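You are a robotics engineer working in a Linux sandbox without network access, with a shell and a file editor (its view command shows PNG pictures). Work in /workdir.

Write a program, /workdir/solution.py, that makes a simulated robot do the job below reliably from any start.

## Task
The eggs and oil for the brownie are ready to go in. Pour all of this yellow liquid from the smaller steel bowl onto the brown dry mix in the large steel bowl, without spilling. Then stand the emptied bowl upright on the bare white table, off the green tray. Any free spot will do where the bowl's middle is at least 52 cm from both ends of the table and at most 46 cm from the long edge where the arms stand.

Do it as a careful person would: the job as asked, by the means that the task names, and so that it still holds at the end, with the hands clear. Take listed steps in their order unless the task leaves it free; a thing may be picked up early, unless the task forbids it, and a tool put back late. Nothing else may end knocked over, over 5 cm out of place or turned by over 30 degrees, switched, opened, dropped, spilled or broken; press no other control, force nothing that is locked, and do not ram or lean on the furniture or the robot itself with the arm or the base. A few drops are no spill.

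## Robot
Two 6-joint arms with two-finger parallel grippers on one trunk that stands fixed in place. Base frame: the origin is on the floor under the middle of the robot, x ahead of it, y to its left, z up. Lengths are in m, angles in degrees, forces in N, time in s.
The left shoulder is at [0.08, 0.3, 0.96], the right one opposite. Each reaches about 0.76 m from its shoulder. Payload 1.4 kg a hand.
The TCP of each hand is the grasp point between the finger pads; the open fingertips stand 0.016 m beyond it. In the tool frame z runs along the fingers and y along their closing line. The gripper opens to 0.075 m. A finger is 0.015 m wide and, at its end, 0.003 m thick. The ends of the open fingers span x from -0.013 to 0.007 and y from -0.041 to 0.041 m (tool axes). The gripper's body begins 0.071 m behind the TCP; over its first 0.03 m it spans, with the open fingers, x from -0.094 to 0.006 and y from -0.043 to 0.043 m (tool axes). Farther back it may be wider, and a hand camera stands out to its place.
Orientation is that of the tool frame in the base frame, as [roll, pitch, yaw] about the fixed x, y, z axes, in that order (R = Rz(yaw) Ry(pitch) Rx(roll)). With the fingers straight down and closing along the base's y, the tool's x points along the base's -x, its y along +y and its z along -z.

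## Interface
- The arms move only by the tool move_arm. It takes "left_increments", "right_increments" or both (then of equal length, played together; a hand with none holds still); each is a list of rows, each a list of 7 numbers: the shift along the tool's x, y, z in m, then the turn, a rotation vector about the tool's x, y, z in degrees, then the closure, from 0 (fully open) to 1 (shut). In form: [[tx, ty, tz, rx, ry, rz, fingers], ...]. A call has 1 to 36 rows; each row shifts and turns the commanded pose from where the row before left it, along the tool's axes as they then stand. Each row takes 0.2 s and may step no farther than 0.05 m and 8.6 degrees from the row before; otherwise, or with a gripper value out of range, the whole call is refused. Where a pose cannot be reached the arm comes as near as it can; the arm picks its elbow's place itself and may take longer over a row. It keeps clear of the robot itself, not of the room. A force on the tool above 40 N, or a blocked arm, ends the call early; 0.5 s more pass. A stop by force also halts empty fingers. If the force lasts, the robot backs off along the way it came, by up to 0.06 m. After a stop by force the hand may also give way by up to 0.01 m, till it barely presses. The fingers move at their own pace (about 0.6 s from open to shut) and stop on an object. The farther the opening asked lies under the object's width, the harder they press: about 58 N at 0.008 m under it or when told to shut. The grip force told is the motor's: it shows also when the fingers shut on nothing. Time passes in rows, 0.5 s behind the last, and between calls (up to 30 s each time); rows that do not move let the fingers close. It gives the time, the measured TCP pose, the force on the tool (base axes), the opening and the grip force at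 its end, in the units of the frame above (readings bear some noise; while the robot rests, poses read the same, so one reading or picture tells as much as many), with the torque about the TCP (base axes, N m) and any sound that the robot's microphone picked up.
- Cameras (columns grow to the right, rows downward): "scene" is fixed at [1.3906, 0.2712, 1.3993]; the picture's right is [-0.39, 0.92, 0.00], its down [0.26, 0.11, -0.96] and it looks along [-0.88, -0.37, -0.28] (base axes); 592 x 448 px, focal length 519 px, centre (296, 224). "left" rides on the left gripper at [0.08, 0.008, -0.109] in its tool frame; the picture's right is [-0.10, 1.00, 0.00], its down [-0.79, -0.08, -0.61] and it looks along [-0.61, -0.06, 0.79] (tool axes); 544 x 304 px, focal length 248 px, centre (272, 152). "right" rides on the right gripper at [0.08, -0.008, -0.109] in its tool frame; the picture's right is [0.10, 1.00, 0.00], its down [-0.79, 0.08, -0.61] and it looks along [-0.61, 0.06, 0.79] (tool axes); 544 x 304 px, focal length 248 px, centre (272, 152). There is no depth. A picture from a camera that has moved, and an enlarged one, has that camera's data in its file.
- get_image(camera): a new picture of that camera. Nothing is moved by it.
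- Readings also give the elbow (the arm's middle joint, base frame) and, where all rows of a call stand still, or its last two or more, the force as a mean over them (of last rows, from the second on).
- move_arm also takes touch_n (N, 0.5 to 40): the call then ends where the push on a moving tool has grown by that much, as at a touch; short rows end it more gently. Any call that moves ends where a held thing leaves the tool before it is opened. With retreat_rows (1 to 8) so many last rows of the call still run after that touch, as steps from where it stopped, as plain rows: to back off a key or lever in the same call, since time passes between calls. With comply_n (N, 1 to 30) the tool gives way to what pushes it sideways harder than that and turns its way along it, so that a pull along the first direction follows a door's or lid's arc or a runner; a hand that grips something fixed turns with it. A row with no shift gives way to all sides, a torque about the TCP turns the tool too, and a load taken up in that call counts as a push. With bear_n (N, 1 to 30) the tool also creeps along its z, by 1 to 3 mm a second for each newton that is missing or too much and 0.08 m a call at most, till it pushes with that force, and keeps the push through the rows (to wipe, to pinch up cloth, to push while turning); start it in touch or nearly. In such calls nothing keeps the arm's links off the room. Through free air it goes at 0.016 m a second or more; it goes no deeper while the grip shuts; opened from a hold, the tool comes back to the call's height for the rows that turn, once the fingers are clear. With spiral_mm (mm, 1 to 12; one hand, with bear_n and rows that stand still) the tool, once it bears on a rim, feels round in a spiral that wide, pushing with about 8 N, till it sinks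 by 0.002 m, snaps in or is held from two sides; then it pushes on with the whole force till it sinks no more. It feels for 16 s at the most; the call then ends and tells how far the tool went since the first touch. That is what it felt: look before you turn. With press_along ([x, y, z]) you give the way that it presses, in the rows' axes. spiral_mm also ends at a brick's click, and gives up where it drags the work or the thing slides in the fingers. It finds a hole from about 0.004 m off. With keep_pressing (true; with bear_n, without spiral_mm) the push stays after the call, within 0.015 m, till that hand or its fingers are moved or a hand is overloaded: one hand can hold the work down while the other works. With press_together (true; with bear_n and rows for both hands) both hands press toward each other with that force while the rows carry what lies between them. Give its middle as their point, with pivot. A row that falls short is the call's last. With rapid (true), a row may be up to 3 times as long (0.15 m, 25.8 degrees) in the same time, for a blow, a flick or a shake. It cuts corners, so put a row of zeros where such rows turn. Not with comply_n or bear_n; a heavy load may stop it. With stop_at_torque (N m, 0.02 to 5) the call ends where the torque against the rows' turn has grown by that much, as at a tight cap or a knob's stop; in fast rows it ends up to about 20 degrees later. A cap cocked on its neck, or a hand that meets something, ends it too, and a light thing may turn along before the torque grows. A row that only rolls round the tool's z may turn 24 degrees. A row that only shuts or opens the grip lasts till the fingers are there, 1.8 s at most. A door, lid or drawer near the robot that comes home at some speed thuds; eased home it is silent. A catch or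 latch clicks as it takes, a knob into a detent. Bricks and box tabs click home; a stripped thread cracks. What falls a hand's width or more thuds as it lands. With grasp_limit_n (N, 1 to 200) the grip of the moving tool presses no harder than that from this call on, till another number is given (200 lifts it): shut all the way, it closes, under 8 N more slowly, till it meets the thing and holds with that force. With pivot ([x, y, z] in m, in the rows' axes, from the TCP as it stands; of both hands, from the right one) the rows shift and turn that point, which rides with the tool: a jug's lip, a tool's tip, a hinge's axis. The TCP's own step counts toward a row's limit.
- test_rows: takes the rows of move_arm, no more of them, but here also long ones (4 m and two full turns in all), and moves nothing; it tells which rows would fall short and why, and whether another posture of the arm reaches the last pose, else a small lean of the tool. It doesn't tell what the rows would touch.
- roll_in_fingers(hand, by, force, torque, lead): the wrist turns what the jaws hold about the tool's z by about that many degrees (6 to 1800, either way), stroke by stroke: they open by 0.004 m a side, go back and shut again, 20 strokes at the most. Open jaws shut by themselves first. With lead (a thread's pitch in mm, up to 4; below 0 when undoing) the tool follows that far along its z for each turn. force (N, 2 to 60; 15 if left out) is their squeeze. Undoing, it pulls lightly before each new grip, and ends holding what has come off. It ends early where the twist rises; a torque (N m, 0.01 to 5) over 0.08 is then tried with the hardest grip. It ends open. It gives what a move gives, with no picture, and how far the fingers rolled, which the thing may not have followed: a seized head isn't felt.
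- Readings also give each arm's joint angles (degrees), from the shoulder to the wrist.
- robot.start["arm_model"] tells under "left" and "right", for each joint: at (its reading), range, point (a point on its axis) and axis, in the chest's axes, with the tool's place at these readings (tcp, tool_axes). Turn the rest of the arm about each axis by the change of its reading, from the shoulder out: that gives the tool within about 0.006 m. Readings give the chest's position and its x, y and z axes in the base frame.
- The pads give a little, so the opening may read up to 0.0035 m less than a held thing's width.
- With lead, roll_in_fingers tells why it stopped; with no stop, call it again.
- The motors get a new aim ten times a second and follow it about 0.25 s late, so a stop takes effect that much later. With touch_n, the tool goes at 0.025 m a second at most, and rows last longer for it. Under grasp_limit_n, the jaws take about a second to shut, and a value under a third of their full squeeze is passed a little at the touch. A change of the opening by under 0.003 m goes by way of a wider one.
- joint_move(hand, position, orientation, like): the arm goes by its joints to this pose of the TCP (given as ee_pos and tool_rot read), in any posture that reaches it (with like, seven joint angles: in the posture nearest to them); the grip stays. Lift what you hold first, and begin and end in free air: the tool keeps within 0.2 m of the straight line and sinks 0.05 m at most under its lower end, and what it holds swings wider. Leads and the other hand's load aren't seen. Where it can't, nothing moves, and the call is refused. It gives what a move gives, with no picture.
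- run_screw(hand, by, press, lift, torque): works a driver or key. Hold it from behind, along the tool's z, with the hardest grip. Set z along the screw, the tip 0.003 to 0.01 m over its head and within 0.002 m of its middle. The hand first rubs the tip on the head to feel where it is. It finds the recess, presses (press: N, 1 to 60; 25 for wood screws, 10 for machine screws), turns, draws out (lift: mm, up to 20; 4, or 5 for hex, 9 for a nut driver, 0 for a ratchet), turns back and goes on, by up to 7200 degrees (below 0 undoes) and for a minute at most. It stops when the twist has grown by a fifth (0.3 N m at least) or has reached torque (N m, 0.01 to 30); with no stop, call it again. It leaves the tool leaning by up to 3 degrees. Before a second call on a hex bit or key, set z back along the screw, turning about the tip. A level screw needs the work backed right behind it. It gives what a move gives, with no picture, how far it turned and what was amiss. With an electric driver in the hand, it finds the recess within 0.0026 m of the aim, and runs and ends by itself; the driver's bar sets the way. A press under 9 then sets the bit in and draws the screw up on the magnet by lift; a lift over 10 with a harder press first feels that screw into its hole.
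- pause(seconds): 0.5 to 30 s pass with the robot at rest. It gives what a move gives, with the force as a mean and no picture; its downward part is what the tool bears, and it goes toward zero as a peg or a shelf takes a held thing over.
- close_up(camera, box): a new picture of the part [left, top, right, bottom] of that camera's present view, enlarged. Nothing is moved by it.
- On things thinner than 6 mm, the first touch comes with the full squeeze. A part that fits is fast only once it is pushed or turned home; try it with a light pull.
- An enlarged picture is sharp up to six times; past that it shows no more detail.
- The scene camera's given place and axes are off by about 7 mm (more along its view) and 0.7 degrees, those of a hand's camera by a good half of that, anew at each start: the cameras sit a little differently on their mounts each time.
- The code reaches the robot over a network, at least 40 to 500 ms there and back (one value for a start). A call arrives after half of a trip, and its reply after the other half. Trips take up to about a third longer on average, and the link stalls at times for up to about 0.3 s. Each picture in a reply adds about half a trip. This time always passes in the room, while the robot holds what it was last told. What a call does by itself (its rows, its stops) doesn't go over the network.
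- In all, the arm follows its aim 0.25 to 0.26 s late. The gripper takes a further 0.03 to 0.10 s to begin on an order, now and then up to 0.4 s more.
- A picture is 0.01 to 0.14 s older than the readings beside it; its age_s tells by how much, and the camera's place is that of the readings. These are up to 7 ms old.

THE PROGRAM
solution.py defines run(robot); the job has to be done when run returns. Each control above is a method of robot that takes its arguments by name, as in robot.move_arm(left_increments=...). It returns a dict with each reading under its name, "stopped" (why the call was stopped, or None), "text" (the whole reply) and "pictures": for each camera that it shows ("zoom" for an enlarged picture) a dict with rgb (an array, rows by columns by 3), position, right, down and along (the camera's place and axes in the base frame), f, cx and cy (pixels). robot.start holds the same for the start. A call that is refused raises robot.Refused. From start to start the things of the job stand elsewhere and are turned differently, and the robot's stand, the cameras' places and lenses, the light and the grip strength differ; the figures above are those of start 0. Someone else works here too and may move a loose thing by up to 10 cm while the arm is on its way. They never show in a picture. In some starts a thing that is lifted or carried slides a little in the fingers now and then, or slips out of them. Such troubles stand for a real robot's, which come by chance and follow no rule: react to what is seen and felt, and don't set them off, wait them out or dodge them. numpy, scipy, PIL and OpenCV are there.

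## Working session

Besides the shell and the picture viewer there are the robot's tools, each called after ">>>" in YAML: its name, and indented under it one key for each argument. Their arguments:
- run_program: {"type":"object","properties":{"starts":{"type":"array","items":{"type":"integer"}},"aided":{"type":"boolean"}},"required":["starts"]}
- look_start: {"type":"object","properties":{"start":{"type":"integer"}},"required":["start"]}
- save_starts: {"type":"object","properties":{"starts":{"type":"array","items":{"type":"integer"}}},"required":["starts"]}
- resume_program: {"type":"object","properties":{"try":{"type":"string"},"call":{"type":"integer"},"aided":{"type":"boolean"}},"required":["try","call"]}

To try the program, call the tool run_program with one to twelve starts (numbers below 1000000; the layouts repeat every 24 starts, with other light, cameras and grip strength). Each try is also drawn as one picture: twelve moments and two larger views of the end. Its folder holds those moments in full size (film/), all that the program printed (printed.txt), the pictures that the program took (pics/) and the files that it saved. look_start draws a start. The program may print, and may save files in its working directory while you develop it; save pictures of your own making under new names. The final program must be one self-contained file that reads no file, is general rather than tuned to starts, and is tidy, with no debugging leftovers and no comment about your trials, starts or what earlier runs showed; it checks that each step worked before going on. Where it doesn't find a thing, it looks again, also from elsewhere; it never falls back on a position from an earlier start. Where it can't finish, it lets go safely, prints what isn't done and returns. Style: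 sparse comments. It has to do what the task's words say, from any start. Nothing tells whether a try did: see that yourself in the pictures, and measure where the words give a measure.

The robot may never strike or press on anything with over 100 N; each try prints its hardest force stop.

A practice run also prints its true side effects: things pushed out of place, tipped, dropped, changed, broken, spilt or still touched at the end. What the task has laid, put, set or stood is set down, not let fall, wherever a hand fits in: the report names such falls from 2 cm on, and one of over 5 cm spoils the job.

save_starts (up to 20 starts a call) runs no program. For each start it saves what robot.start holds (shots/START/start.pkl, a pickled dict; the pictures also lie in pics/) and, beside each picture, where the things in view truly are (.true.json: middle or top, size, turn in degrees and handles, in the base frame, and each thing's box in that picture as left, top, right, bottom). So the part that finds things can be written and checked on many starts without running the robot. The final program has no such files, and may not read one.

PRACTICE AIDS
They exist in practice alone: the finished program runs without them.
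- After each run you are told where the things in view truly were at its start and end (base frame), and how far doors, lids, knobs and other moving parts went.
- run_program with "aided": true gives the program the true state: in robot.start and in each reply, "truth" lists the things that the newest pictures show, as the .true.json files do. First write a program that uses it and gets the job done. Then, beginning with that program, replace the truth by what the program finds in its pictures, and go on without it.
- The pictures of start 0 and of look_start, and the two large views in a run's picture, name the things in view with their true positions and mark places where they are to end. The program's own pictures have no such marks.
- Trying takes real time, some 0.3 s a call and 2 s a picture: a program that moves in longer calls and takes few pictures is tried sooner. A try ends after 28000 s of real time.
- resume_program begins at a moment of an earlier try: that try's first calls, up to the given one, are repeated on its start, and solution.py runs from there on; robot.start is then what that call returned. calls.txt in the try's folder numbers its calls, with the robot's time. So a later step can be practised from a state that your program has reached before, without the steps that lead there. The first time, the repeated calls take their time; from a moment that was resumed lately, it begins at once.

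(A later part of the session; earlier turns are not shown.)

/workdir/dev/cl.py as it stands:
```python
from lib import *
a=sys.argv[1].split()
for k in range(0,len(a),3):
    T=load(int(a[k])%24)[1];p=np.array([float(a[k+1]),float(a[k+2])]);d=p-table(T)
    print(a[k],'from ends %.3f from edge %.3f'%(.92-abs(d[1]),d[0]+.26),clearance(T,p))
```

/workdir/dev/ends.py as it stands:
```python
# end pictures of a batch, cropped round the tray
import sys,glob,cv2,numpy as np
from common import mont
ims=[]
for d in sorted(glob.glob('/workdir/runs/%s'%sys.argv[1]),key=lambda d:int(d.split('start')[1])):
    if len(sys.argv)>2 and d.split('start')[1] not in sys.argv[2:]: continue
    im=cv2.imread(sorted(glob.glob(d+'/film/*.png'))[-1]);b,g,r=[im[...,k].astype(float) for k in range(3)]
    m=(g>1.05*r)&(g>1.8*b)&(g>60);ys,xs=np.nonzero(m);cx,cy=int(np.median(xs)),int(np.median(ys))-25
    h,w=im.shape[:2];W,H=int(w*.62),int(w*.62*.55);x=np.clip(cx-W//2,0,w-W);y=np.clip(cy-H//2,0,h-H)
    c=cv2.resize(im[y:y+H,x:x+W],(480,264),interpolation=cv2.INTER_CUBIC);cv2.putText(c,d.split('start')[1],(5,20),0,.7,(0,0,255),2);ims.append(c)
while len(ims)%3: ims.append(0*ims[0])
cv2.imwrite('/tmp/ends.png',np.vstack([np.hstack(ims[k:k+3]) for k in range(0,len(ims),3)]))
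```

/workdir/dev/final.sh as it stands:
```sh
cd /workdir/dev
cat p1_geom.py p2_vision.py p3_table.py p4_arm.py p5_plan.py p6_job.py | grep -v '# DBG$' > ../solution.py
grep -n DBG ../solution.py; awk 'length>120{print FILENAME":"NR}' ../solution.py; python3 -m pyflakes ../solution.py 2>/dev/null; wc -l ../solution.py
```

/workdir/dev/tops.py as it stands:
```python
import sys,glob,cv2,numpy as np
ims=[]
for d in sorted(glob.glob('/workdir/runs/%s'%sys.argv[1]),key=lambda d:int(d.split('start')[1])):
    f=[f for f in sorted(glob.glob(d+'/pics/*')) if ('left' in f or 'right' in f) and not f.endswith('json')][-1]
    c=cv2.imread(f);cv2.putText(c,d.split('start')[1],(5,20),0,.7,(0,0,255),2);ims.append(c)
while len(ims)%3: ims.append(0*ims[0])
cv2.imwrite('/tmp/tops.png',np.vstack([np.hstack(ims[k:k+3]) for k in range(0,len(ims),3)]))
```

View /tmp/z.png

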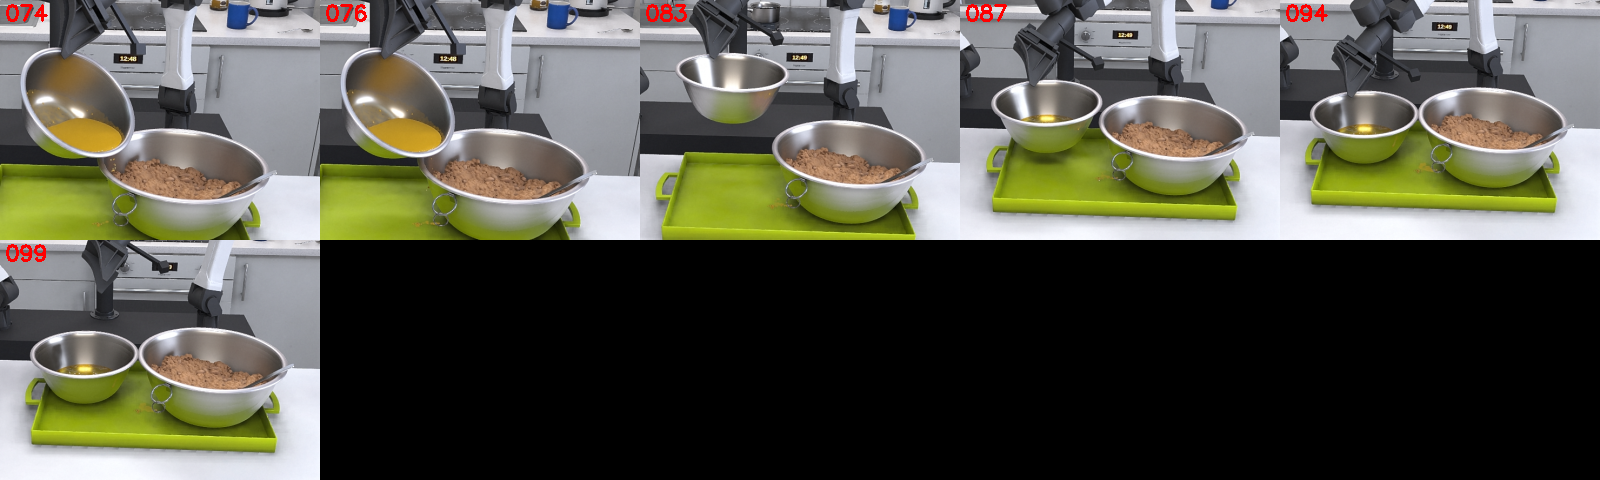

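```bash
cd /workdir/dev; bash final.sh; diff solution_022.py ../solution.py; cp ../solution.py solution_028.py; timeout 500 python3 mock.py 2>&1 | grep -v "^option" | tail
```

```text
1221 ../solution.py
817a818
> HANG_ANGLES = (12, 32)
829a831,835
> def hanging(grasp, angle):
>     """The hold once the rim has slid to the fingertips and the bowl has swung down about it by angle."""
>     return spin(1, angle, SMALL.radius * X) @ shift(-SMALL.radius * X) @ SLIPPED @ grasp
> 
> 
1033a1040,1044
>         def fit(guess):
>             T, score = locate(views, SMALL, tool @ inv(guess), IN_HAND)
>             found = inv(T) @ tool
>             return score, spin(2, bearing(self.hold[:3, 3]) - bearing(found[:3, 3])) @ found
> 
1036,1040c1047,1052
<         T = tool @ inv(self.hold)
<         if max(unit((inv(T) @ view.pose)[:3, 3])[2] for view in views) > 0.3:
<             T, score = locate(views, SMALL, T, IN_HAND)
<             hold = inv(T) @ tool
<             hold = spin(2, bearing(self.hold[:3, 3]) - bearing(hold[:3, 3])) @ hold
---
>         if max(unit((self.hold @ inv(tool) @ view.pose)[:3, 3])[2] for view in views) > 0.3:
>             score, hold = fit(self.hold)
>             if score < 0.65:
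>                 hung = max((fit(hanging(self.grasp, angle)) for angle in HANG_ANGLES), key=lambda found: found[0])
>                 if hung[0] > score + 0.08:
>                     score, hold = hung
layout 0 {} moves 45 held 28 True [ 0.406 -0.356  0.99 ]
Taking the job up anew: the bowl slipped.
Some liquid may have been spilt.
Taking the job up anew: the bowl slipped.
Some liquid may have been spilt.
layout 17 {3: 0.003, 12: 0.0} moves 91 held 41 True [ 0.454 -0.228  0.99 ]
Taking the job up anew: the right arm stopped early (force 45).
layout 16 {9: 'blocked', 14: 'force 45', 55: 0.003} moves 85 held 53 True [0.398 0.244 0.99 ]
```

>>> run_program:
  starts: [48007,48017,48000,48002,48004,48006,48009,48011,48015,48018,48021,48022]

```text
start 48007: the program ran to its end; ended at 543 s after 288 calls; force stops 0; side effects: none; picture: runs/028_start48007/film.png
truly, at the start (base frame, m): small mixing bowl middle [0.518, -0.011, 0.95], turned 90.0 degrees; large mixing bowl middle [0.558, 0.234, 0.961], turned 90.0 degrees; white table top [0.62, 0.1, 0.9], turned 90.0 degrees; cake tin middle [0.515, -0.435, 0.937], turned 90.0 degrees; hazelnut dish middle [0.52, 0.595, 0.923], turned 90.0 degrees; silicone spatula middle [0.515, -0.595, 0.906], turned -178.0 degrees; fork middle [0.61, 0.293, 0.98], turned -111.0 degrees; serving tray middle [0.555, 0.122, 0.915], turned 90.0 degrees; cereal bowl middle [0.698, -0.347, 0.931], turned 90.0 degrees
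truly, at the end (base frame, m): small mixing bowl middle [0.446, -0.207, 0.946], turned 53.0 degrees; large mixing bowl middle [0.558, 0.233, 0.961], turned 90.0 degrees; white table top [0.62, 0.1, 0.9], turned 90.0 degrees; fork middle [0.608, 0.291, 0.979], turned -110.0 degrees; small hanging ring middle [0.421, -0.111, 0.961], turned to 96.3 degrees (shut 8.0, open 100.0)
truly, parts that move: small hanging ring turns from 8 (shut) to 100 (open) degrees: 90 at the start, 89.9 to 98.7 on the way, 96.3 at the end; large hanging ring turns from 8 (shut) to 100 (open) degrees: 33.2 at the start, 33.2 to 36.5 on the way, 36.5 at the end; split ring turns from -70 (shut) to 70 (open) degrees: 0 at the start, 0 to 0 on the way, 0 at the end
Taking the job up anew: the bowl has slid in the fingers.
Taking the job up anew: the hand no longer bears the bowl.
Some liquid may have been spilt.
Taking the job up anew: the bowl has slid in the fingers.
Taking the job up anew: the bowl has slid in the fingers.

start 48017: the program ran to its end; ended at 199 s after 92 calls; force stops 0; side effects: none; picture: runs/028_start48017/film.png
truly, at the start (base frame, m): small mixing bowl middle [0.582, -0.031, 0.95], turned 90.0 degrees; large mixing bowl middle [0.622, 0.214, 0.961], turned 90.0 degrees; hazelnut dish middle [0.52, 0.495, 0.923], turned 90.0 degrees; cake tin middle [0.515, -0.535, 0.937], turned 90.0 degrees; small hanging ring middle [0.503, 0.031, 0.965], turned to 90.0 degrees (shut 8.0, open 100.0); serving tray middle [0.619, 0.102, 0.915], turned 90.0 degrees; fork middle [0.674, 0.273, 0.98], turned -111.0 degrees; cereal bowl middle [0.698, -0.447, 0.931], turned 90.0 degrees
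truly, at the end (base frame, m): small mixing bowl middle [0.447, -0.227, 0.946], turned 47.0 degrees; large mixing bowl middle [0.622, 0.214, 0.961], turned 90.0 degrees; white table top [0.62, 0.0, 0.9], turned 90.0 degrees; lid middle [0.44, 0.6, 1.02], turned 75.0 degrees; cocoa tin middle [0.44, 0.6, 0.963], turned 75.0 degrees; hazelnut dish middle [0.52, 0.495, 0.923], turned 90.0 degrees; small hanging ring middle [0.431, -0.128, 0.961], turned to 91.6 degrees (shut 8.0, open 100.0)
truly, parts that move: small hanging ring turns from 8 (shut) to 100 (open) degrees: 90 at the start, 90 to 91.6 on the way, 91.6 at the end

start 48000: the program ran to its end; ended at 167 s after 95 calls; force stops 0; side effects: none; picture: runs/028_start48000/film.png
truly, at the start (base frame, m): small mixing bowl middle [0.5, -0.161, 0.95], turned 90.0 degrees; large mixing bowl middle [0.54, 0.084, 0.961], turned 90.0 degrees; hazelnut dish middle [0.47, 0.445, 0.923], turned 90.0 degrees; lid middle [0.39, 0.55, 1.02], turned 75.0 degrees; cocoa tin middle [0.39, 0.55, 0.963], turned 75.0 degrees; cake tin middle [0.465, -0.585, 0.937], turned 90.0 degrees; fork middle [0.592, 0.143, 0.98], turned -111.0 degrees; silicone spatula middle [0.465, -0.745, 0.906], turned -178.0 degrees; small hanging ring middle [0.421, -0.099, 0.965], turned to 90.0 degrees (shut 8.0, open 100.0); serving tray middle [0.537, -0.028, 0.915], turned 90.0 degrees; cereal bowl middle [0.648, -0.497, 0.931], turned 90.0 degrees; spoon middle [0.515, 0.65, 0.909], turned 98.0 degrees
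truly, at the end (base frame, m): small mixing bowl middle [0.413, -0.352, 0.946], turned 99.0 degrees; large mixing bowl middle [0.54, 0.084, 0.961], turned 90.0 degrees; white table top [0.57, -0.05, 0.9], turned 90.0 degrees; small hanging ring middle [0.321, -0.301, 0.962], turned to 73.1 degrees (shut 8.0, open 100.0); lid middle [0.39, 0.55, 1.02], turned 75.0 degrees; fork middle [0.591, 0.143, 0.98], turned -111.0 degrees
truly, parts that move: small hanging ring turns from 8 (shut) to 100 (open) degrees: 90 at the start, 48.2 to 90 on the way, 73.1 at the end; split ring turns from -70 (shut) to 70 (open) degrees: 0 at the start, 0 to 0 on the way, 0 at the end

start 48002: the program ran to its end; ended at 163 s after 91 calls; force stops 0; side effects: none; picture: runs/028_start48002/film.png
truly, at the start (base frame, m): small mixing bowl middle [0.486, -0.111, 0.95], turned 90.0 degrees; large mixing bowl middle [0.526, 0.134, 0.961], turned 90.0 degrees; hazelnut dish middle [0.52, 0.495, 0.923], turned 90.0 degrees; fork middle [0.578, 0.193, 0.98], turned -111.0 degrees; cake tin middle [0.515, -0.535, 0.937], turned 90.0 degrees; cocoa tin middle [0.44, 0.6, 0.963], turned 75.0 degrees; lid middle [0.44, 0.6, 1.02], turned 75.0 degrees; serving tray middle [0.523, 0.022, 0.915], turned 90.0 degrees; cereal bowl middle [0.698, -0.447, 0.931], turned 90.0 degrees; silicone spatula middle [0.515, -0.695, 0.906], turned -178.0 degrees; large hanging ring middle [0.636, 0.033, 0.992], turned to 33.2 degrees (shut 8.0, open 100.0)
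truly, at the end (base frame, m): small mixing bowl middle [0.449, -0.32, 0.946], turned 81.0 degrees; large mixing bowl middle [0.526, 0.134, 0.961], turned 90.0 degrees; white table top [0.62, 0.0, 0.9], turned 90.0 degrees; small hanging ring middle [0.378, -0.243, 0.962], turned to 73.4 degrees (shut 8.0, open 100.0); fork middle [0.577, 0.193, 0.98], turned -111.0 degrees; cake tin middle [0.515, -0.535, 0.937], turned 90.0 degrees
truly, parts that move: large hanging ring turns from 8 (shut) to 100 (open) degrees: 33.2 at the start, 33.2 to 34.4 on the way, 34.4 at the end; small hanging ring turns from 8 (shut) to 100 (open) degrees: 90 at the start, 8 to 90 on the way, 73.4 at the end; split ring turns from -70 (shut) to 70 (open) degrees: 0 at the start, 0 to 0 on the way, 0 at the end

start 48004: the program ran to its end; ended at 147 s after 90 calls; force stops 0; side effects: none; picture: runs/028_start48004/film.png
truly, at the start (base frame, m): small mixing bowl middle [0.487, -0.161, 0.95], turned 90.0 degrees; large mixing bowl middle [0.527, 0.084, 0.961], turned 90.0 degrees; white table top [0.57, -0.05, 0.9], turned 90.0 degrees; hazelnut dish middle [0.47, 0.445, 0.923], turned 90.0 degrees; cocoa tin middle [0.39, 0.55, 0.963], turned 75.0 degrees; cake tin middle [0.465, -0.585, 0.937], turned 90.0 degrees; fork middle [0.579, 0.143, 0.98], turned -111.0 degrees; silicone spatula middle [0.465, -0.745, 0.906], turned -178.0 degrees; small hanging ring middle [0.408, -0.099, 0.965], turned to 90.0 degrees (shut 8.0, open 100.0); serving tray middle [0.524, -0.028, 0.915], turned 90.0 degrees; cereal bowl middle [0.648, -0.497, 0.931], turned 90.0 degrees
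truly, at the end (base frame, m): small mixing bowl middle [0.435, -0.374, 0.946], turned 67.0 degrees; large mixing bowl middle [0.527, 0.084, 0.961], turned 90.0 degrees; white table top [0.57, -0.05, 0.9], turned 90.0 degrees; small hanging ring middle [0.384, -0.282, 0.962], turned to 71.9 degrees (shut 8.0, open 100.0); fork middle [0.578, 0.143, 0.98], turned -111.0 degrees; cake tin middle [0.465, -0.585, 0.937], turned 90.0 degrees
truly, parts that move: small hanging ring turns from 8 (shut) to 100 (open) degrees: 90 at the start, 12.4 to 90 on the way, 71.9 at the end; large hanging ring turns from 8 (shut) to 100 (open) degrees: 33.2 at the start, 33.2 to 34.2 on the way, 34.2 at the end; split ring turns from -70 (shut) to 70 (open) degrees: 0 at the start, 0 to 0 on the way, 0 at the end

start 48006: the program ran to its end; ended at 184 s after 89 calls; force stops 0; side effects: none; picture: runs/028_start48006/film.png
truly, at the start (base frame, m): small mixing bowl middle [0.532, -0.26, 0.95], turned 90.0 degrees; large mixing bowl middle [0.572, -0.015, 0.961], turned 90.0 degrees; hazelnut dish middle [0.47, 0.445, 0.923], turned 90.0 degrees; lid middle [0.39, 0.55, 1.02], turned 75.0 degrees; cocoa tin middle [0.39, 0.55, 0.963], turned 75.0 degrees; cake tin middle [0.465, -0.585, 0.937], turned 90.0 degrees; small hanging ring middle [0.453, -0.198, 0.965], turned to 90.0 degrees (shut 8.0, open 100.0); silicone spatula middle [0.465, -0.745, 0.906], turned -178.0 degrees; lid middle [0.4, 0.67, 1.067], turned 90.0 degrees; sugar jar middle [0.4, 0.67, 0.982], turned 90.0 degrees; fork middle [0.624, 0.044, 0.98], turned -111.0 degrees; cereal bowl middle [0.648, -0.497, 0.931], turned 90.0 degrees
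truly, at the end (base frame, m): small mixing bowl middle [0.405, 0.214, 0.946], turned 117.0 degrees; large mixing bowl middle [0.572, -0.015, 0.961], turned 90.0 degrees; small hanging ring middle [0.302, 0.234, 0.962], turned to 75.8 degrees (shut 8.0, open 100.0); cake tin middle [0.465, -0.585, 0.937], turned 90.0 degrees
truly, parts that move: small hanging ring turns from 8 (shut) to 100 (open) degrees: 90 at the start, 22.6 to 90 on the way, 75.8 at the end; large hanging ring turns from 8 (shut) to 100 (open) degrees: 33.2 at the start, 33.2 to 35.3 on the way, 35.3 at the end; split ring turns from -70 (shut) to 70 (open) degrees: 0 at the start, 0 to 0 on the way, 0 at the end

start 48009: the program ran to its end; ended at 155 s after 90 calls; force stops 0; side effects: none; picture: runs/028_start48009/film.png
truly, at the start (base frame, m): small mixing bowl middle [0.597, -0.211, 0.95], turned 90.0 degrees; large mixing bowl middle [0.637, 0.034, 0.961], turned 90.0 degrees; white table top [0.57, -0.1, 0.9], turned 90.0 degrees; lid middle [0.39, 0.5, 1.02], turned 75.0 degrees; hazelnut dish middle [0.47, 0.395, 0.923], turned 90.0 degrees; cocoa tin middle [0.39, 0.5, 0.963], turned 75.0 degrees; cake tin middle [0.465, -0.635, 0.937], turned 90.0 degrees; lid middle [0.4, 0.62, 1.067], turned 90.0 degrees; sugar jar middle [0.4, 0.62, 0.982], turned 90.0 degrees; silicone spatula middle [0.465, -0.795, 0.906], turned -178.0 degrees; spoon middle [0.515, 0.6, 0.909], turned 98.0 degrees; small hanging ring middle [0.518, -0.149, 0.965], turned to 90.0 degrees (shut 8.0, open 100.0); cereal bowl middle [0.648, -0.547, 0.931], turned 90.0 degrees; kitchen scale middle [0.685, 0.475, 0.909], turned 90.0 degrees; fork middle [0.689, 0.093, 0.98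], turned -111.0 degrees
truly, at the end (base frame, m): small mixing bowl middle [0.417, -0.407, 0.946], turned 78.0 degrees; large mixing bowl middle [0.637, 0.034, 0.961], turned 90.0 degrees; white table top [0.57, -0.1, 0.9], turned 90.0 degrees; small hanging ring middle [0.35, -0.326, 0.962], turned to 71.7 degrees (shut 8.0, open 100.0); lid middle [0.39, 0.5, 1.02], turned 75.0 degrees; cocoa tin middle [0.39, 0.5, 0.963], turned 75.0 degrees; hazelnut dish middle [0.47, 0.395, 0.923], turned 90.0 degrees; lid middle [0.4, 0.62, 1.067], turned 90.0 degrees
truly, parts that move: small hanging ring turns from 8 (shut) to 100 (open) degrees: 90 at the start, 11.4 to 90.3 on the way, 71.7 at the end; large hanging ring turns from 8 (shut) to 100 (open) degrees: 33.2 at the start, 33.2 to 34.3 on the way, 34.3 at the end; split ring turns from -70 (shut) to 70 (open) degrees: 0 at the start, 0 to 0 on the way, 0 at the end

start 48011: the program ran to its end; ended at 162 s after 91 calls; force stops 0; side effects: none; picture: runs/028_start48011/film.png
truly, at the start (base frame, m): small mixing bowl middle [0.582, -0.3, 0.95], turned 90.0 degrees; large mixing bowl middle [0.622, -0.055, 0.961], turned 90.0 degrees; hazelnut dish middle [0.52, 0.445, 0.923], turned 90.0 degrees; cocoa tin middle [0.44, 0.55, 0.963], turned 75.0 degrees; lid middle [0.44, 0.55, 1.02], turned 75.0 degrees; serving tray middle [0.619, -0.167, 0.915], turned 90.0 degrees; cake tin middle [0.515, -0.585, 0.937], turned 90.0 degrees; sugar jar middle [0.45, 0.67, 0.982], turned 90.0 degrees; lid middle [0.45, 0.67, 1.067], turned 90.0 degrees; cereal bowl middle [0.698, -0.497, 0.931], turned 90.0 degrees
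truly, at the end (base frame, m): small mixing bowl middle [0.456, 0.18, 0.946], turned 103.0 degrees; large mixing bowl middle [0.622, -0.055, 0.961], turned 90.0 degrees; small hanging ring middle [0.361, 0.224, 0.962], turned to 71.9 degrees (shut 8.0, open 100.0)
truly, parts that move: small hanging ring turns from 8 (shut) to 100 (open) degrees: 90 at the start, 8 to 91.1 on the way, 71.9 at the end; large hanging ring turns from 8 (shut) to 100 (open) degrees: 33.2 at the start, 33.2 to 35 on the way, 35 at the end; split ring turns from -70 (shut) to 70 (open) degrees: 0 at the start, 0 to 0 on the way, 0 at the end

start 48015: the program ran to its end; ended at 151 s after 90 calls; force stops 0; side effects: none; picture: runs/028_start48015/film.png
truly, at the start (base frame, m): small mixing bowl middle [0.532, -0.269, 0.95], turned 90.0 degrees; large mixing bowl middle [0.572, -0.024, 0.961], turned 90.0 degrees; hazelnut dish middle [0.47, 0.445, 0.923], turned 90.0 degrees; cocoa tin middle [0.39, 0.55, 0.963], turned 75.0 degrees; cake tin middle [0.465, -0.585, 0.937], turned 90.0 degrees; small hanging ring middle [0.453, -0.207, 0.965], turned to 90.0 degrees (shut 8.0, open 100.0); silicone spatula middle [0.465, -0.745, 0.906], turned -178.0 degrees; fork middle [0.624, 0.035, 0.98], turned -111.0 degrees; cereal bowl middle [0.648, -0.497, 0.931], turned 90.0 degrees
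truly, at the end (base frame, m): small mixing bowl middle [0.413, 0.217, 0.946], turned 109.0 degrees; large mixing bowl middle [0.572, -0.024, 0.961], turned 90.0 degrees; small hanging ring middle [0.313, 0.251, 0.962], turned to 71.5 degrees (shut 8.0, open 100.0); cake tin middle [0.465, -0.585, 0.937], turned 90.0 degrees
truly, parts that move: small hanging ring turns from 8 (shut) to 100 (open) degrees: 90 at the start, 13.4 to 91.3 on the way, 71.5 at the end; large hanging ring turns from 8 (shut) to 100 (open) degrees: 33.2 at the start, 33.2 to 34.4 on the way, 34.4 at the end; split ring turns from -70 (shut) to 70 (open) degrees: 0 at the start, 0 to 0 on the way, 0 at the end

start 48018: the program ran to its end; ended at 268 s after 138 calls; force stops 0; side effects: none; picture: runs/028_start48018/film.png
truly, at the start (base frame, m): small mixing bowl middle [0.603, -0.161, 0.95], turned 90.0 degrees; large mixing bowl middle [0.643, 0.084, 0.961], turned 90.0 degrees; white table top [0.57, -0.05, 0.9], turned 90.0 degrees; hazelnut dish middle [0.47, 0.445, 0.923], turned 90.0 degrees; lid middle [0.39, 0.55, 1.02], turned 75.0 degrees; cocoa tin middle [0.39, 0.55, 0.963], turned 75.0 degrees; cake tin middle [0.465, -0.585, 0.937], turned 90.0 degrees; silicone spatula middle [0.465, -0.745, 0.906], turned -178.0 degrees; fork middle [0.695, 0.143, 0.98], turned -111.0 degrees; cereal bowl middle [0.648, -0.497, 0.931], turned 90.0 degrees; spoon middle [0.515, 0.65, 0.909], turned 98.0 degrees
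truly, at the end (base frame, m): small mixing bowl middle [0.422, -0.341, 0.946], turned 92.0 degrees; large mixing bowl middle [0.643, 0.084, 0.961], turned 90.0 degrees; white table top [0.57, -0.05, 0.9], turned 90.0 degrees; small hanging ring middle [0.336, -0.28, 0.962], turned to 72.6 degrees (shut 8.0, open 100.0); lid middle [0.39, 0.55, 1.02], turned 75.0 degrees; cocoa tin middle [0.39, 0.55, 0.963], turned 75.0 degrees; hazelnut dish middle [0.47, 0.445, 0.923], turned 90.0 degrees; cake tin middle [0.465, -0.585, 0.937], turned 90.0 degrees
truly, parts that move: small hanging ring turns from 8 (shut) to 100 (open) degrees: 90 at the start, 45.1 to 91.1 on the way, 72.6 at the end; large hanging ring turns from 8 (shut) to 100 (open) degrees: 33.2 at the start, 33.2 to 35.2 on the way, 35.2 at the end; split ring turns from -70 (shut) to 70 (open) degrees: 0 at the start, 0 to 0 on the way, 0 at the end
Taking the job up anew: the bowl has slid in the fingers.

start 48021: the program ran to its end; ended at 162 s after 92 calls; force stops 0; side effects: none; picture: runs/028_start48021/film.png
truly, at the start (base frame, m): small mixing bowl middle [0.582, -0.207, 0.95], turned 90.0 degrees; large mixing bowl middle [0.622, 0.038, 0.961], turned 90.0 degrees; hazelnut dish middle [0.52, 0.445, 0.923], turned 90.0 degrees; lid middle [0.44, 0.55, 1.02], turned 75.0 degrees; cake tin middle [0.515, -0.585, 0.937], turned 90.0 degrees; serving tray middle [0.619, -0.074, 0.915], turned 90.0 degrees; fork middle [0.674, 0.097, 0.98], turned -111.0 degrees; cereal bowl middle [0.698, -0.497, 0.931], turned 90.0 degrees
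truly, at the end (base frame, m): small mixing bowl middle [0.437, -0.38, 0.946], turned 92.0 degrees; large mixing bowl middle [0.622, 0.038, 0.961], turned 90.0 degrees; white table top [0.62, -0.05, 0.9], turned 90.0 degrees; small hanging ring middle [0.351, -0.318, 0.962], turned to 72.1 degrees (shut 8.0, open 100.0)
truly, parts that move: small hanging ring turns from 8 (shut) to 100 (open) degrees: 90 at the start, 8 to 91.5 on the way, 72.1 at the end; split ring turns from -70 (shut) to 70 (open) degrees: 0 at the start, 0 to 0 on the way, 0 at the end

start 48022: the program ran to its end; ended at 160 s after 91 calls; force stops 0; side effects: none; picture: runs/028_start48022/film.png
truly, at the start (base frame, m): small mixing bowl middle [0.532, -0.298, 0.95], turned 90.0 degrees; large mixing bowl middle [0.572, -0.053, 0.961], turned 90.0 degrees; hazelnut dish middle [0.47, 0.445, 0.923], turned 90.0 degrees; lid middle [0.39, 0.55, 1.02], turned 75.0 degrees; cocoa tin middle [0.39, 0.55, 0.963], turned 75.0 degrees; cake tin middle [0.465, -0.585, 0.937], turned 90.0 degrees; small hanging ring middle [0.453, -0.236, 0.965], turned to 90.0 degrees (shut 8.0, open 100.0); silicone spatula middle [0.465, -0.745, 0.906], turned -178.0 degrees; lid middle [0.4, 0.67, 1.067], turned 90.0 degrees; sugar jar middle [0.4, 0.67, 0.982], turned 90.0 degrees; cereal bowl middle [0.648, -0.497, 0.931], turned 90.0 degrees; fork middle [0.624, 0.006, 0.98], turned -111.0 degrees; spoon middle [0.515, 0.65, 0.909], turned 98.0 degrees
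truly, at the end (base frame, m): small mixing bowl middle [0.408, 0.178, 0.946], turned 111.0 degrees; large mixing bowl middle [0.572, -0.053, 0.961], turned 90.0 degrees; small hanging ring middle [0.307, 0.209, 0.962], turned to 71.9 degrees (shut 8.0, open 100.0); cake tin middle [0.465, -0.585, 0.937], turned 90.0 degrees; serving tray middle [0.569, -0.165, 0.915], turned 90.0 degrees
truly, parts that move: small hanging ring turns from 8 (shut) to 100 (open) degrees: 90 at the start, 8.4 to 90.9 on the way, 71.9 at the end; large hanging ring turns from 8 (shut) to 100 (open) degrees: 33.2 at the start, 33.2 to 35.1 on the way, 35.1 at the end; split ring turns from -70 (shut) to 70 (open) degrees: 0 at the start, 0 to 0 on the way, 0 at the end
```

```bash
cd /workdir/dev; python3 ends.py '028*'; python3 tops.py '028*'; python3 cl.py "48007 .446 -.207 48017 .447 -.227 48000 .413 -.352 48002 .449 -.32 48004 .435 -.374 48006 .405 .214 48009 .417 -.407 48011 .456 .18 48015 .413 .217 48018 .422 -.341 48021 .437 -.38 48022 .408 .178"; cmp ../solution.py solution_028.py && echo same; grep -c "pause\|joint_move" ../runs/028*/calls.txt | grep -v ":0"; python3 - <<'E'
import cv2,glob,numpy as np
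fs=sorted(glob.glob('/workdir/runs/028_start48007/pics/*_zoom.png'));print(len(fs))
ims=[]
for f in fs:
    im=cv2.resize(cv2.imread(f),(220,165),interpolation=cv2.INTER_AREA);cv2.putText(im,f.split('/')[-1][:3],(5,16),0,.5,(0,0,255),2);ims.append(im)
while len(ims)%8: ims.append(0*ims[0])
cv2.imwrite('/tmp/z.png',np.vstack([np.hstack(ims[k:k+8]) for k in range(0,len(ims),8)]))
E
```

```text
48007 from ends 0.613 from edge 0.086 {'tray': 21, 'near': 36, 'tin': 36}
48017 from ends 0.693 from edge 0.087 {'tray': 32, 'near': 37, 'tin': 113}
48000 from ends 0.618 from edge 0.103 {'tray': 23, 'tin': 36, 'near': 52}
48002 from ends 0.600 from edge 0.089 {'tray': 18, 'tin': 22, 'near': 39}
48004 from ends 0.596 from edge 0.125 {'tin': 11, 'tray': 27, 'near': 74}
48006 from ends 0.656 from edge 0.095 {'large': 40, 'tray': 42, 'near': 44}
48009 from ends 0.613 from edge 0.107 {'tin': 30, 'tray': 50, 'near': 56}
48011 from ends 0.690 from edge 0.096 {'large': 44, 'near': 46, 'tray': 48}
48015 from ends 0.653 from edge 0.103 {'large': 45, 'near': 52, 'tray': 53}
48018 from ends 0.629 from edge 0.112 {'tray': 38, 'tin': 45, 'near': 61}
48021 from ends 0.590 from edge 0.077 {'tray': 13, 'tin': 17, 'near': 26}
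48022 from ends 0.692 from edge 0.098 {'large': 40, 'tray': 44, 'near': 47}
same
57
```

View /tmp/ends.png

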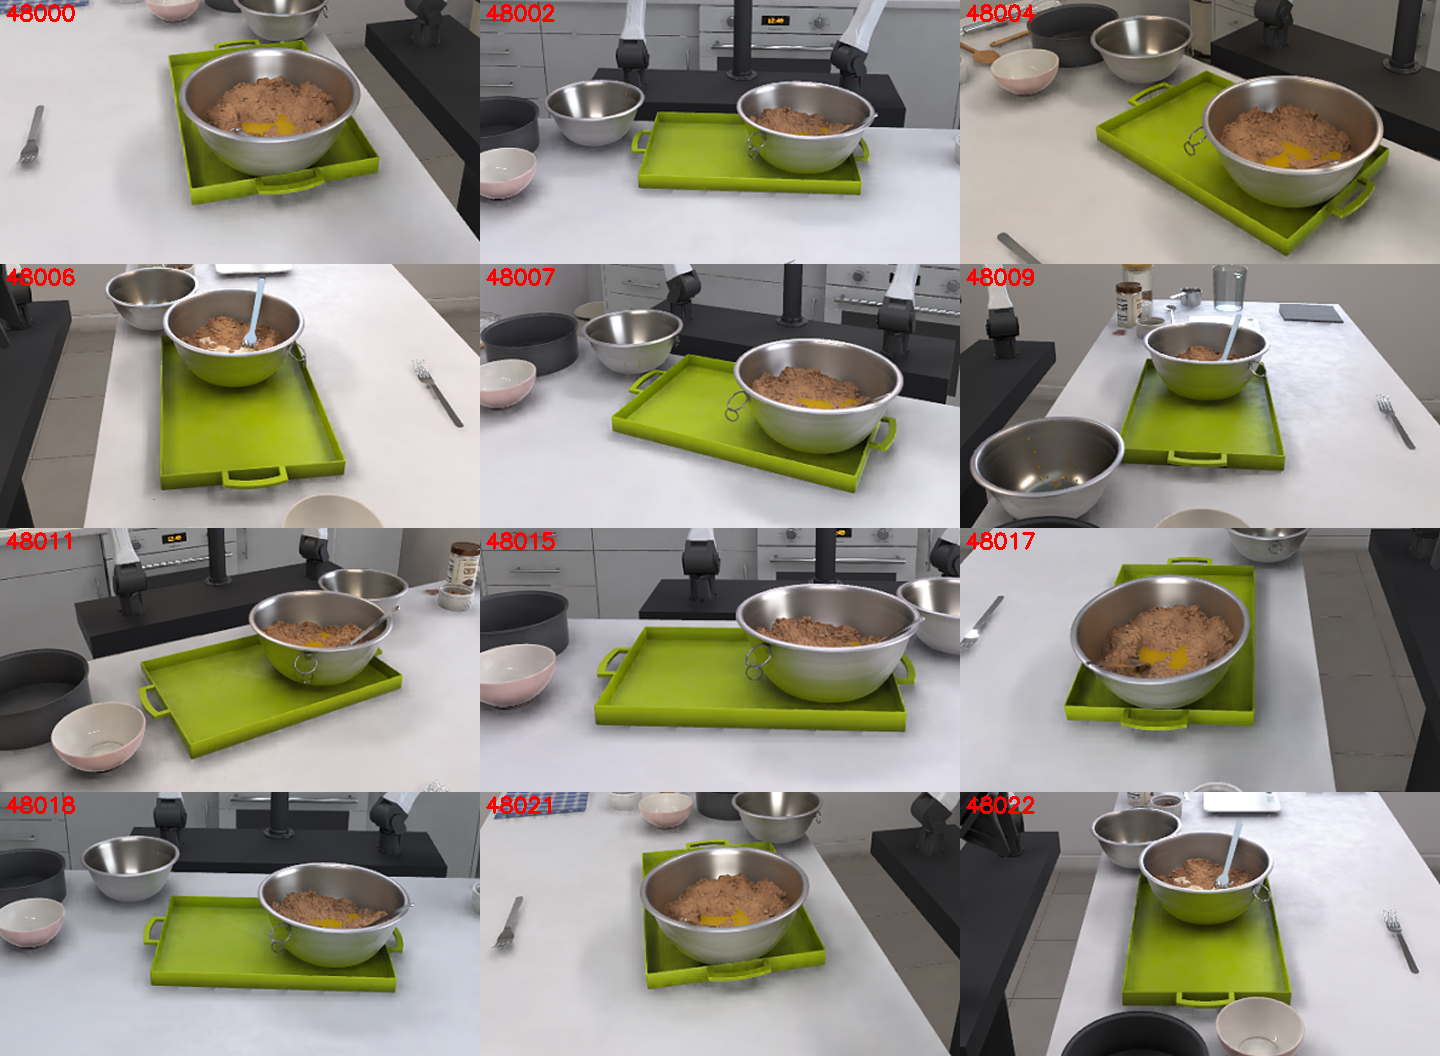

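View /tmp/tops.png

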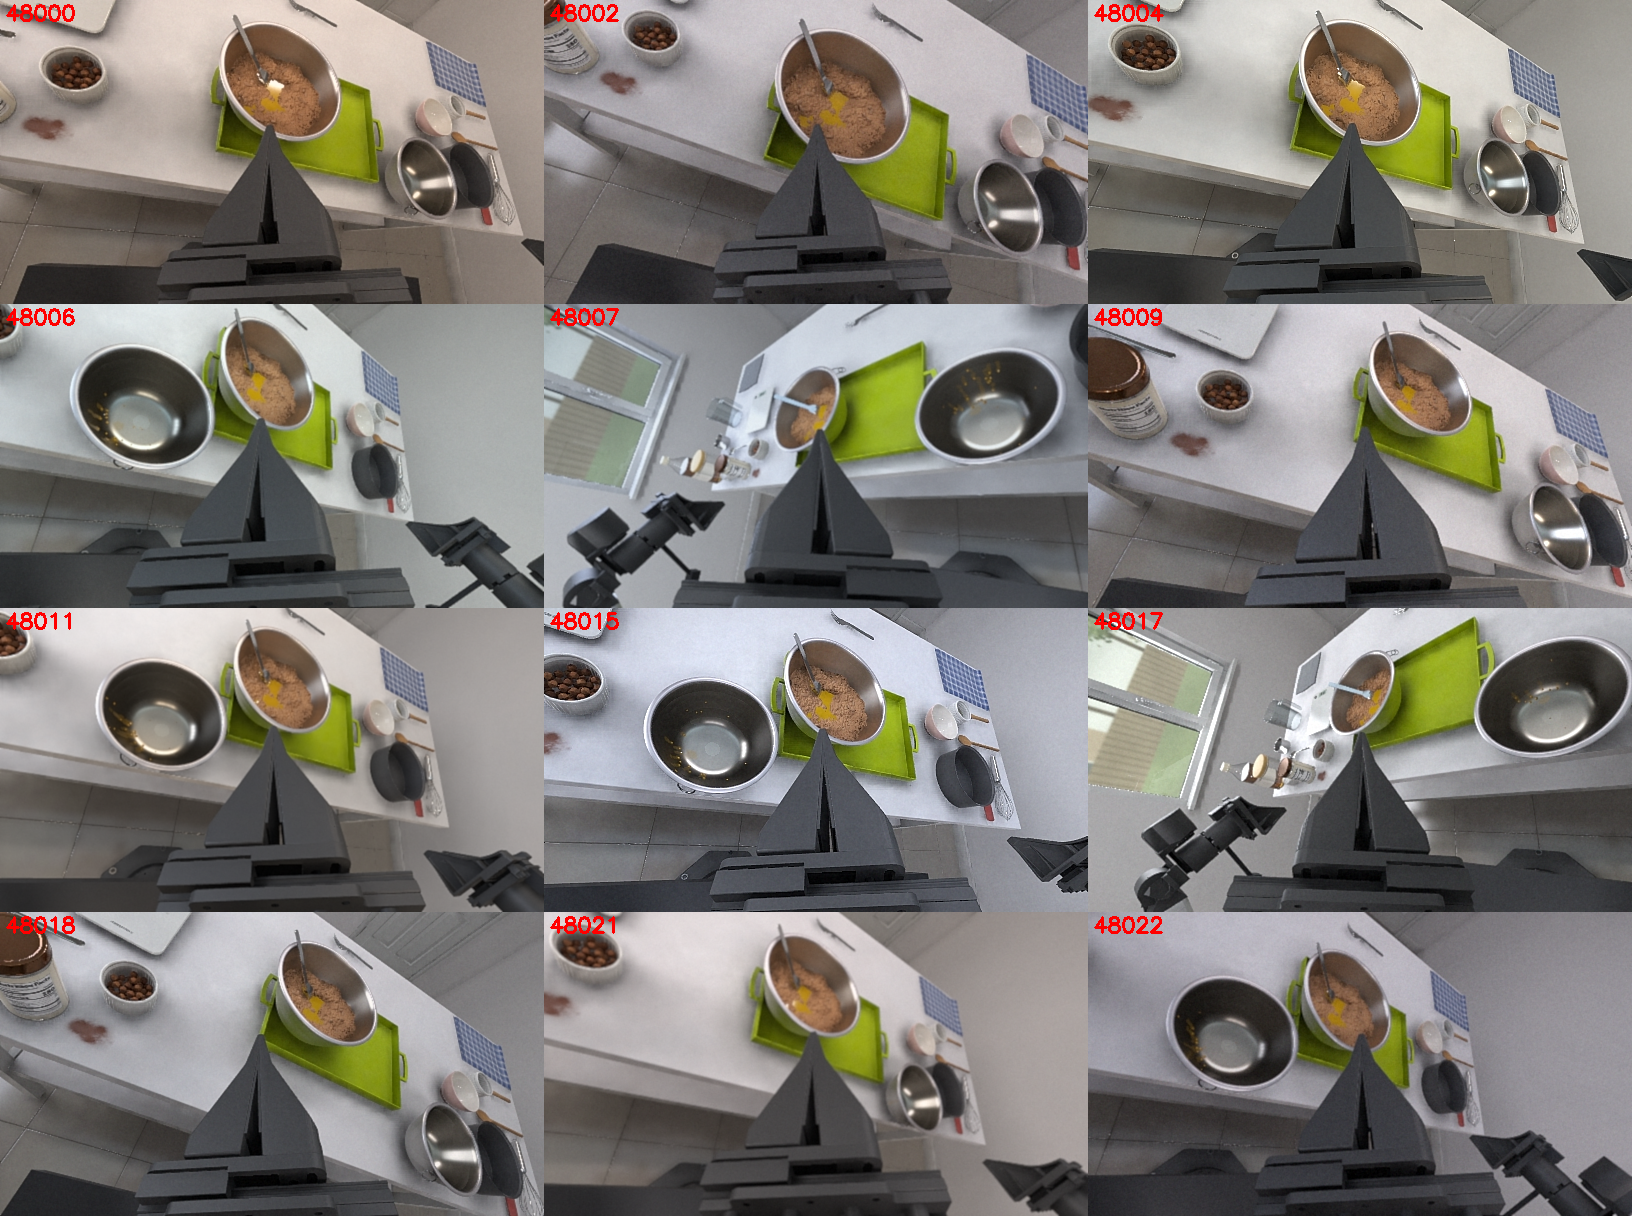

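View /tmp/z.png

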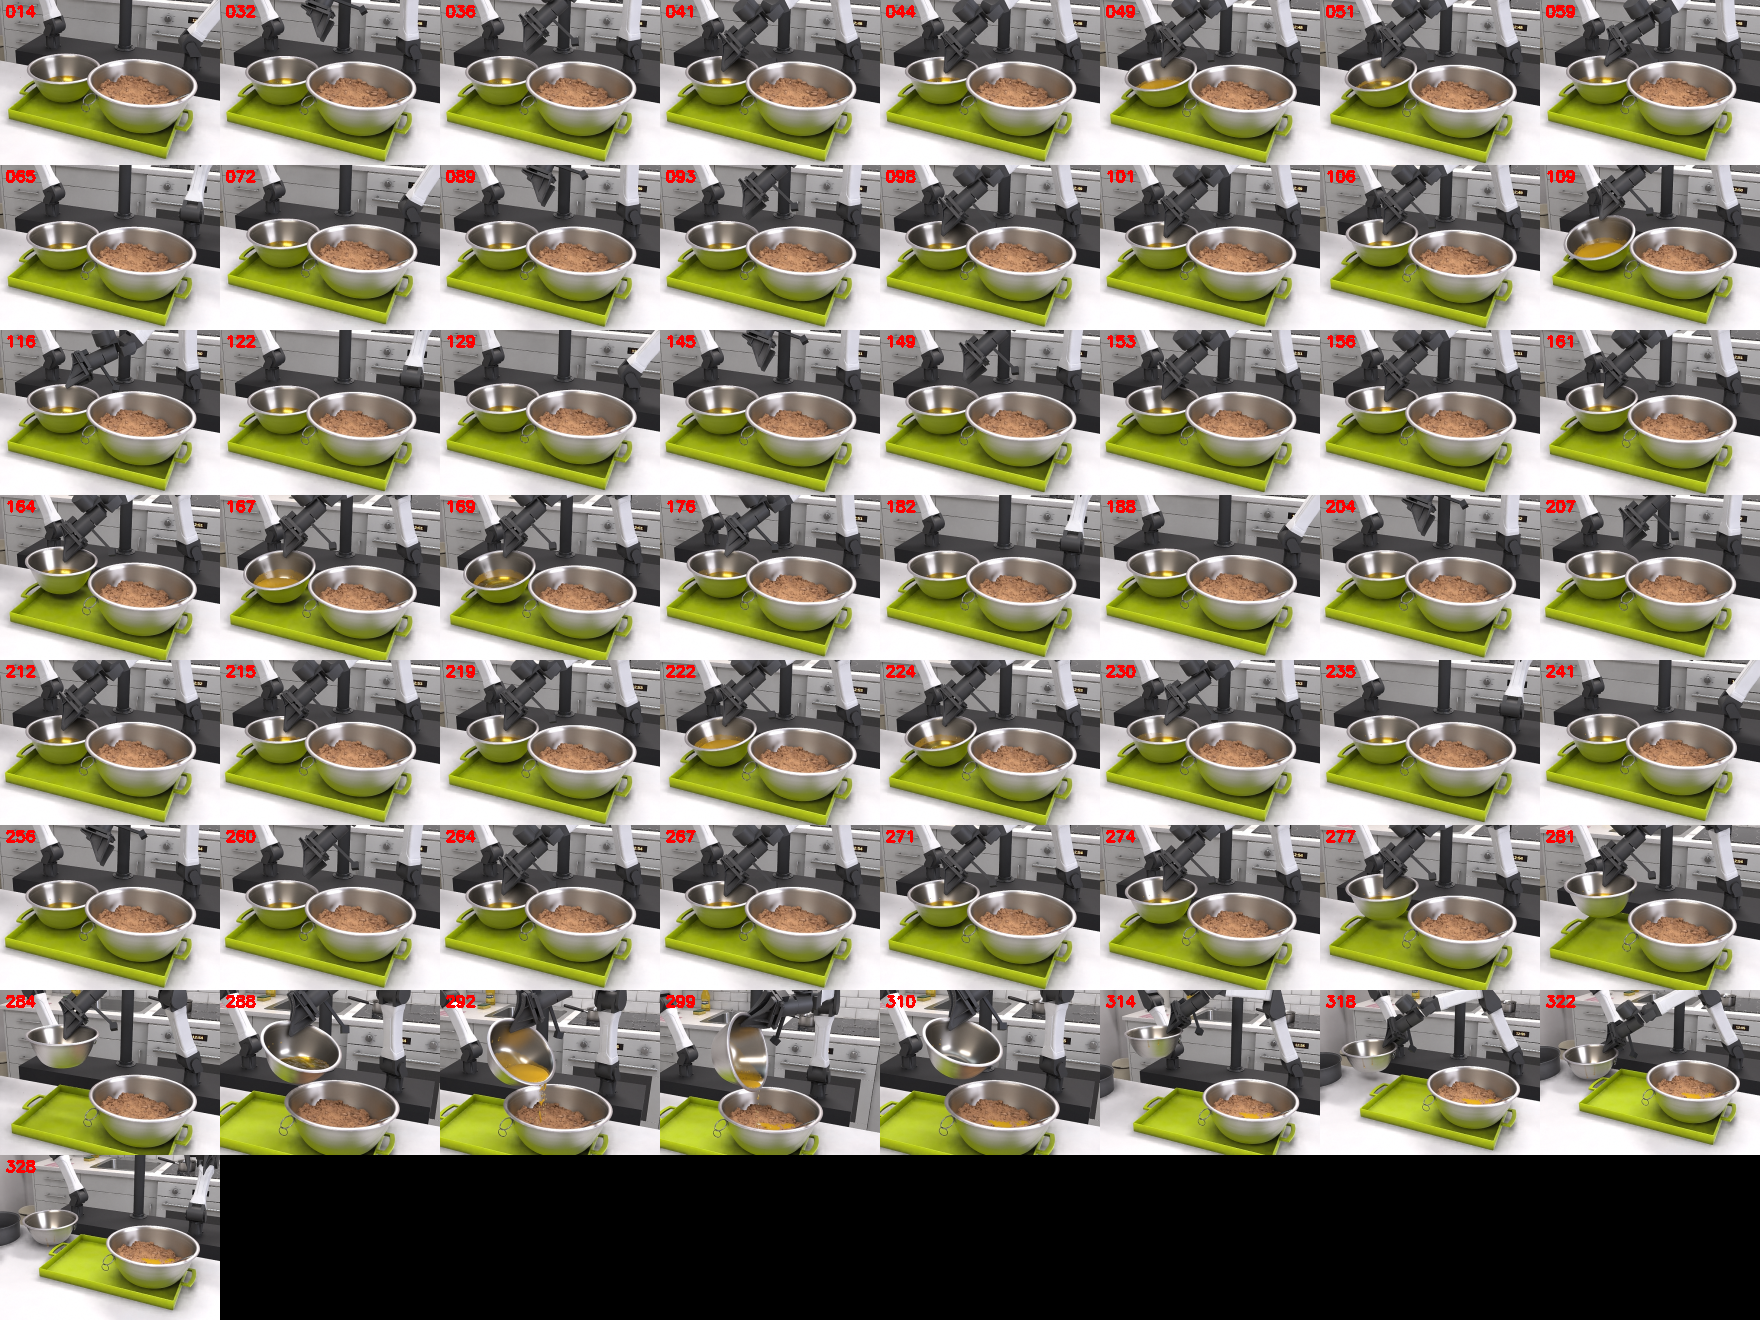

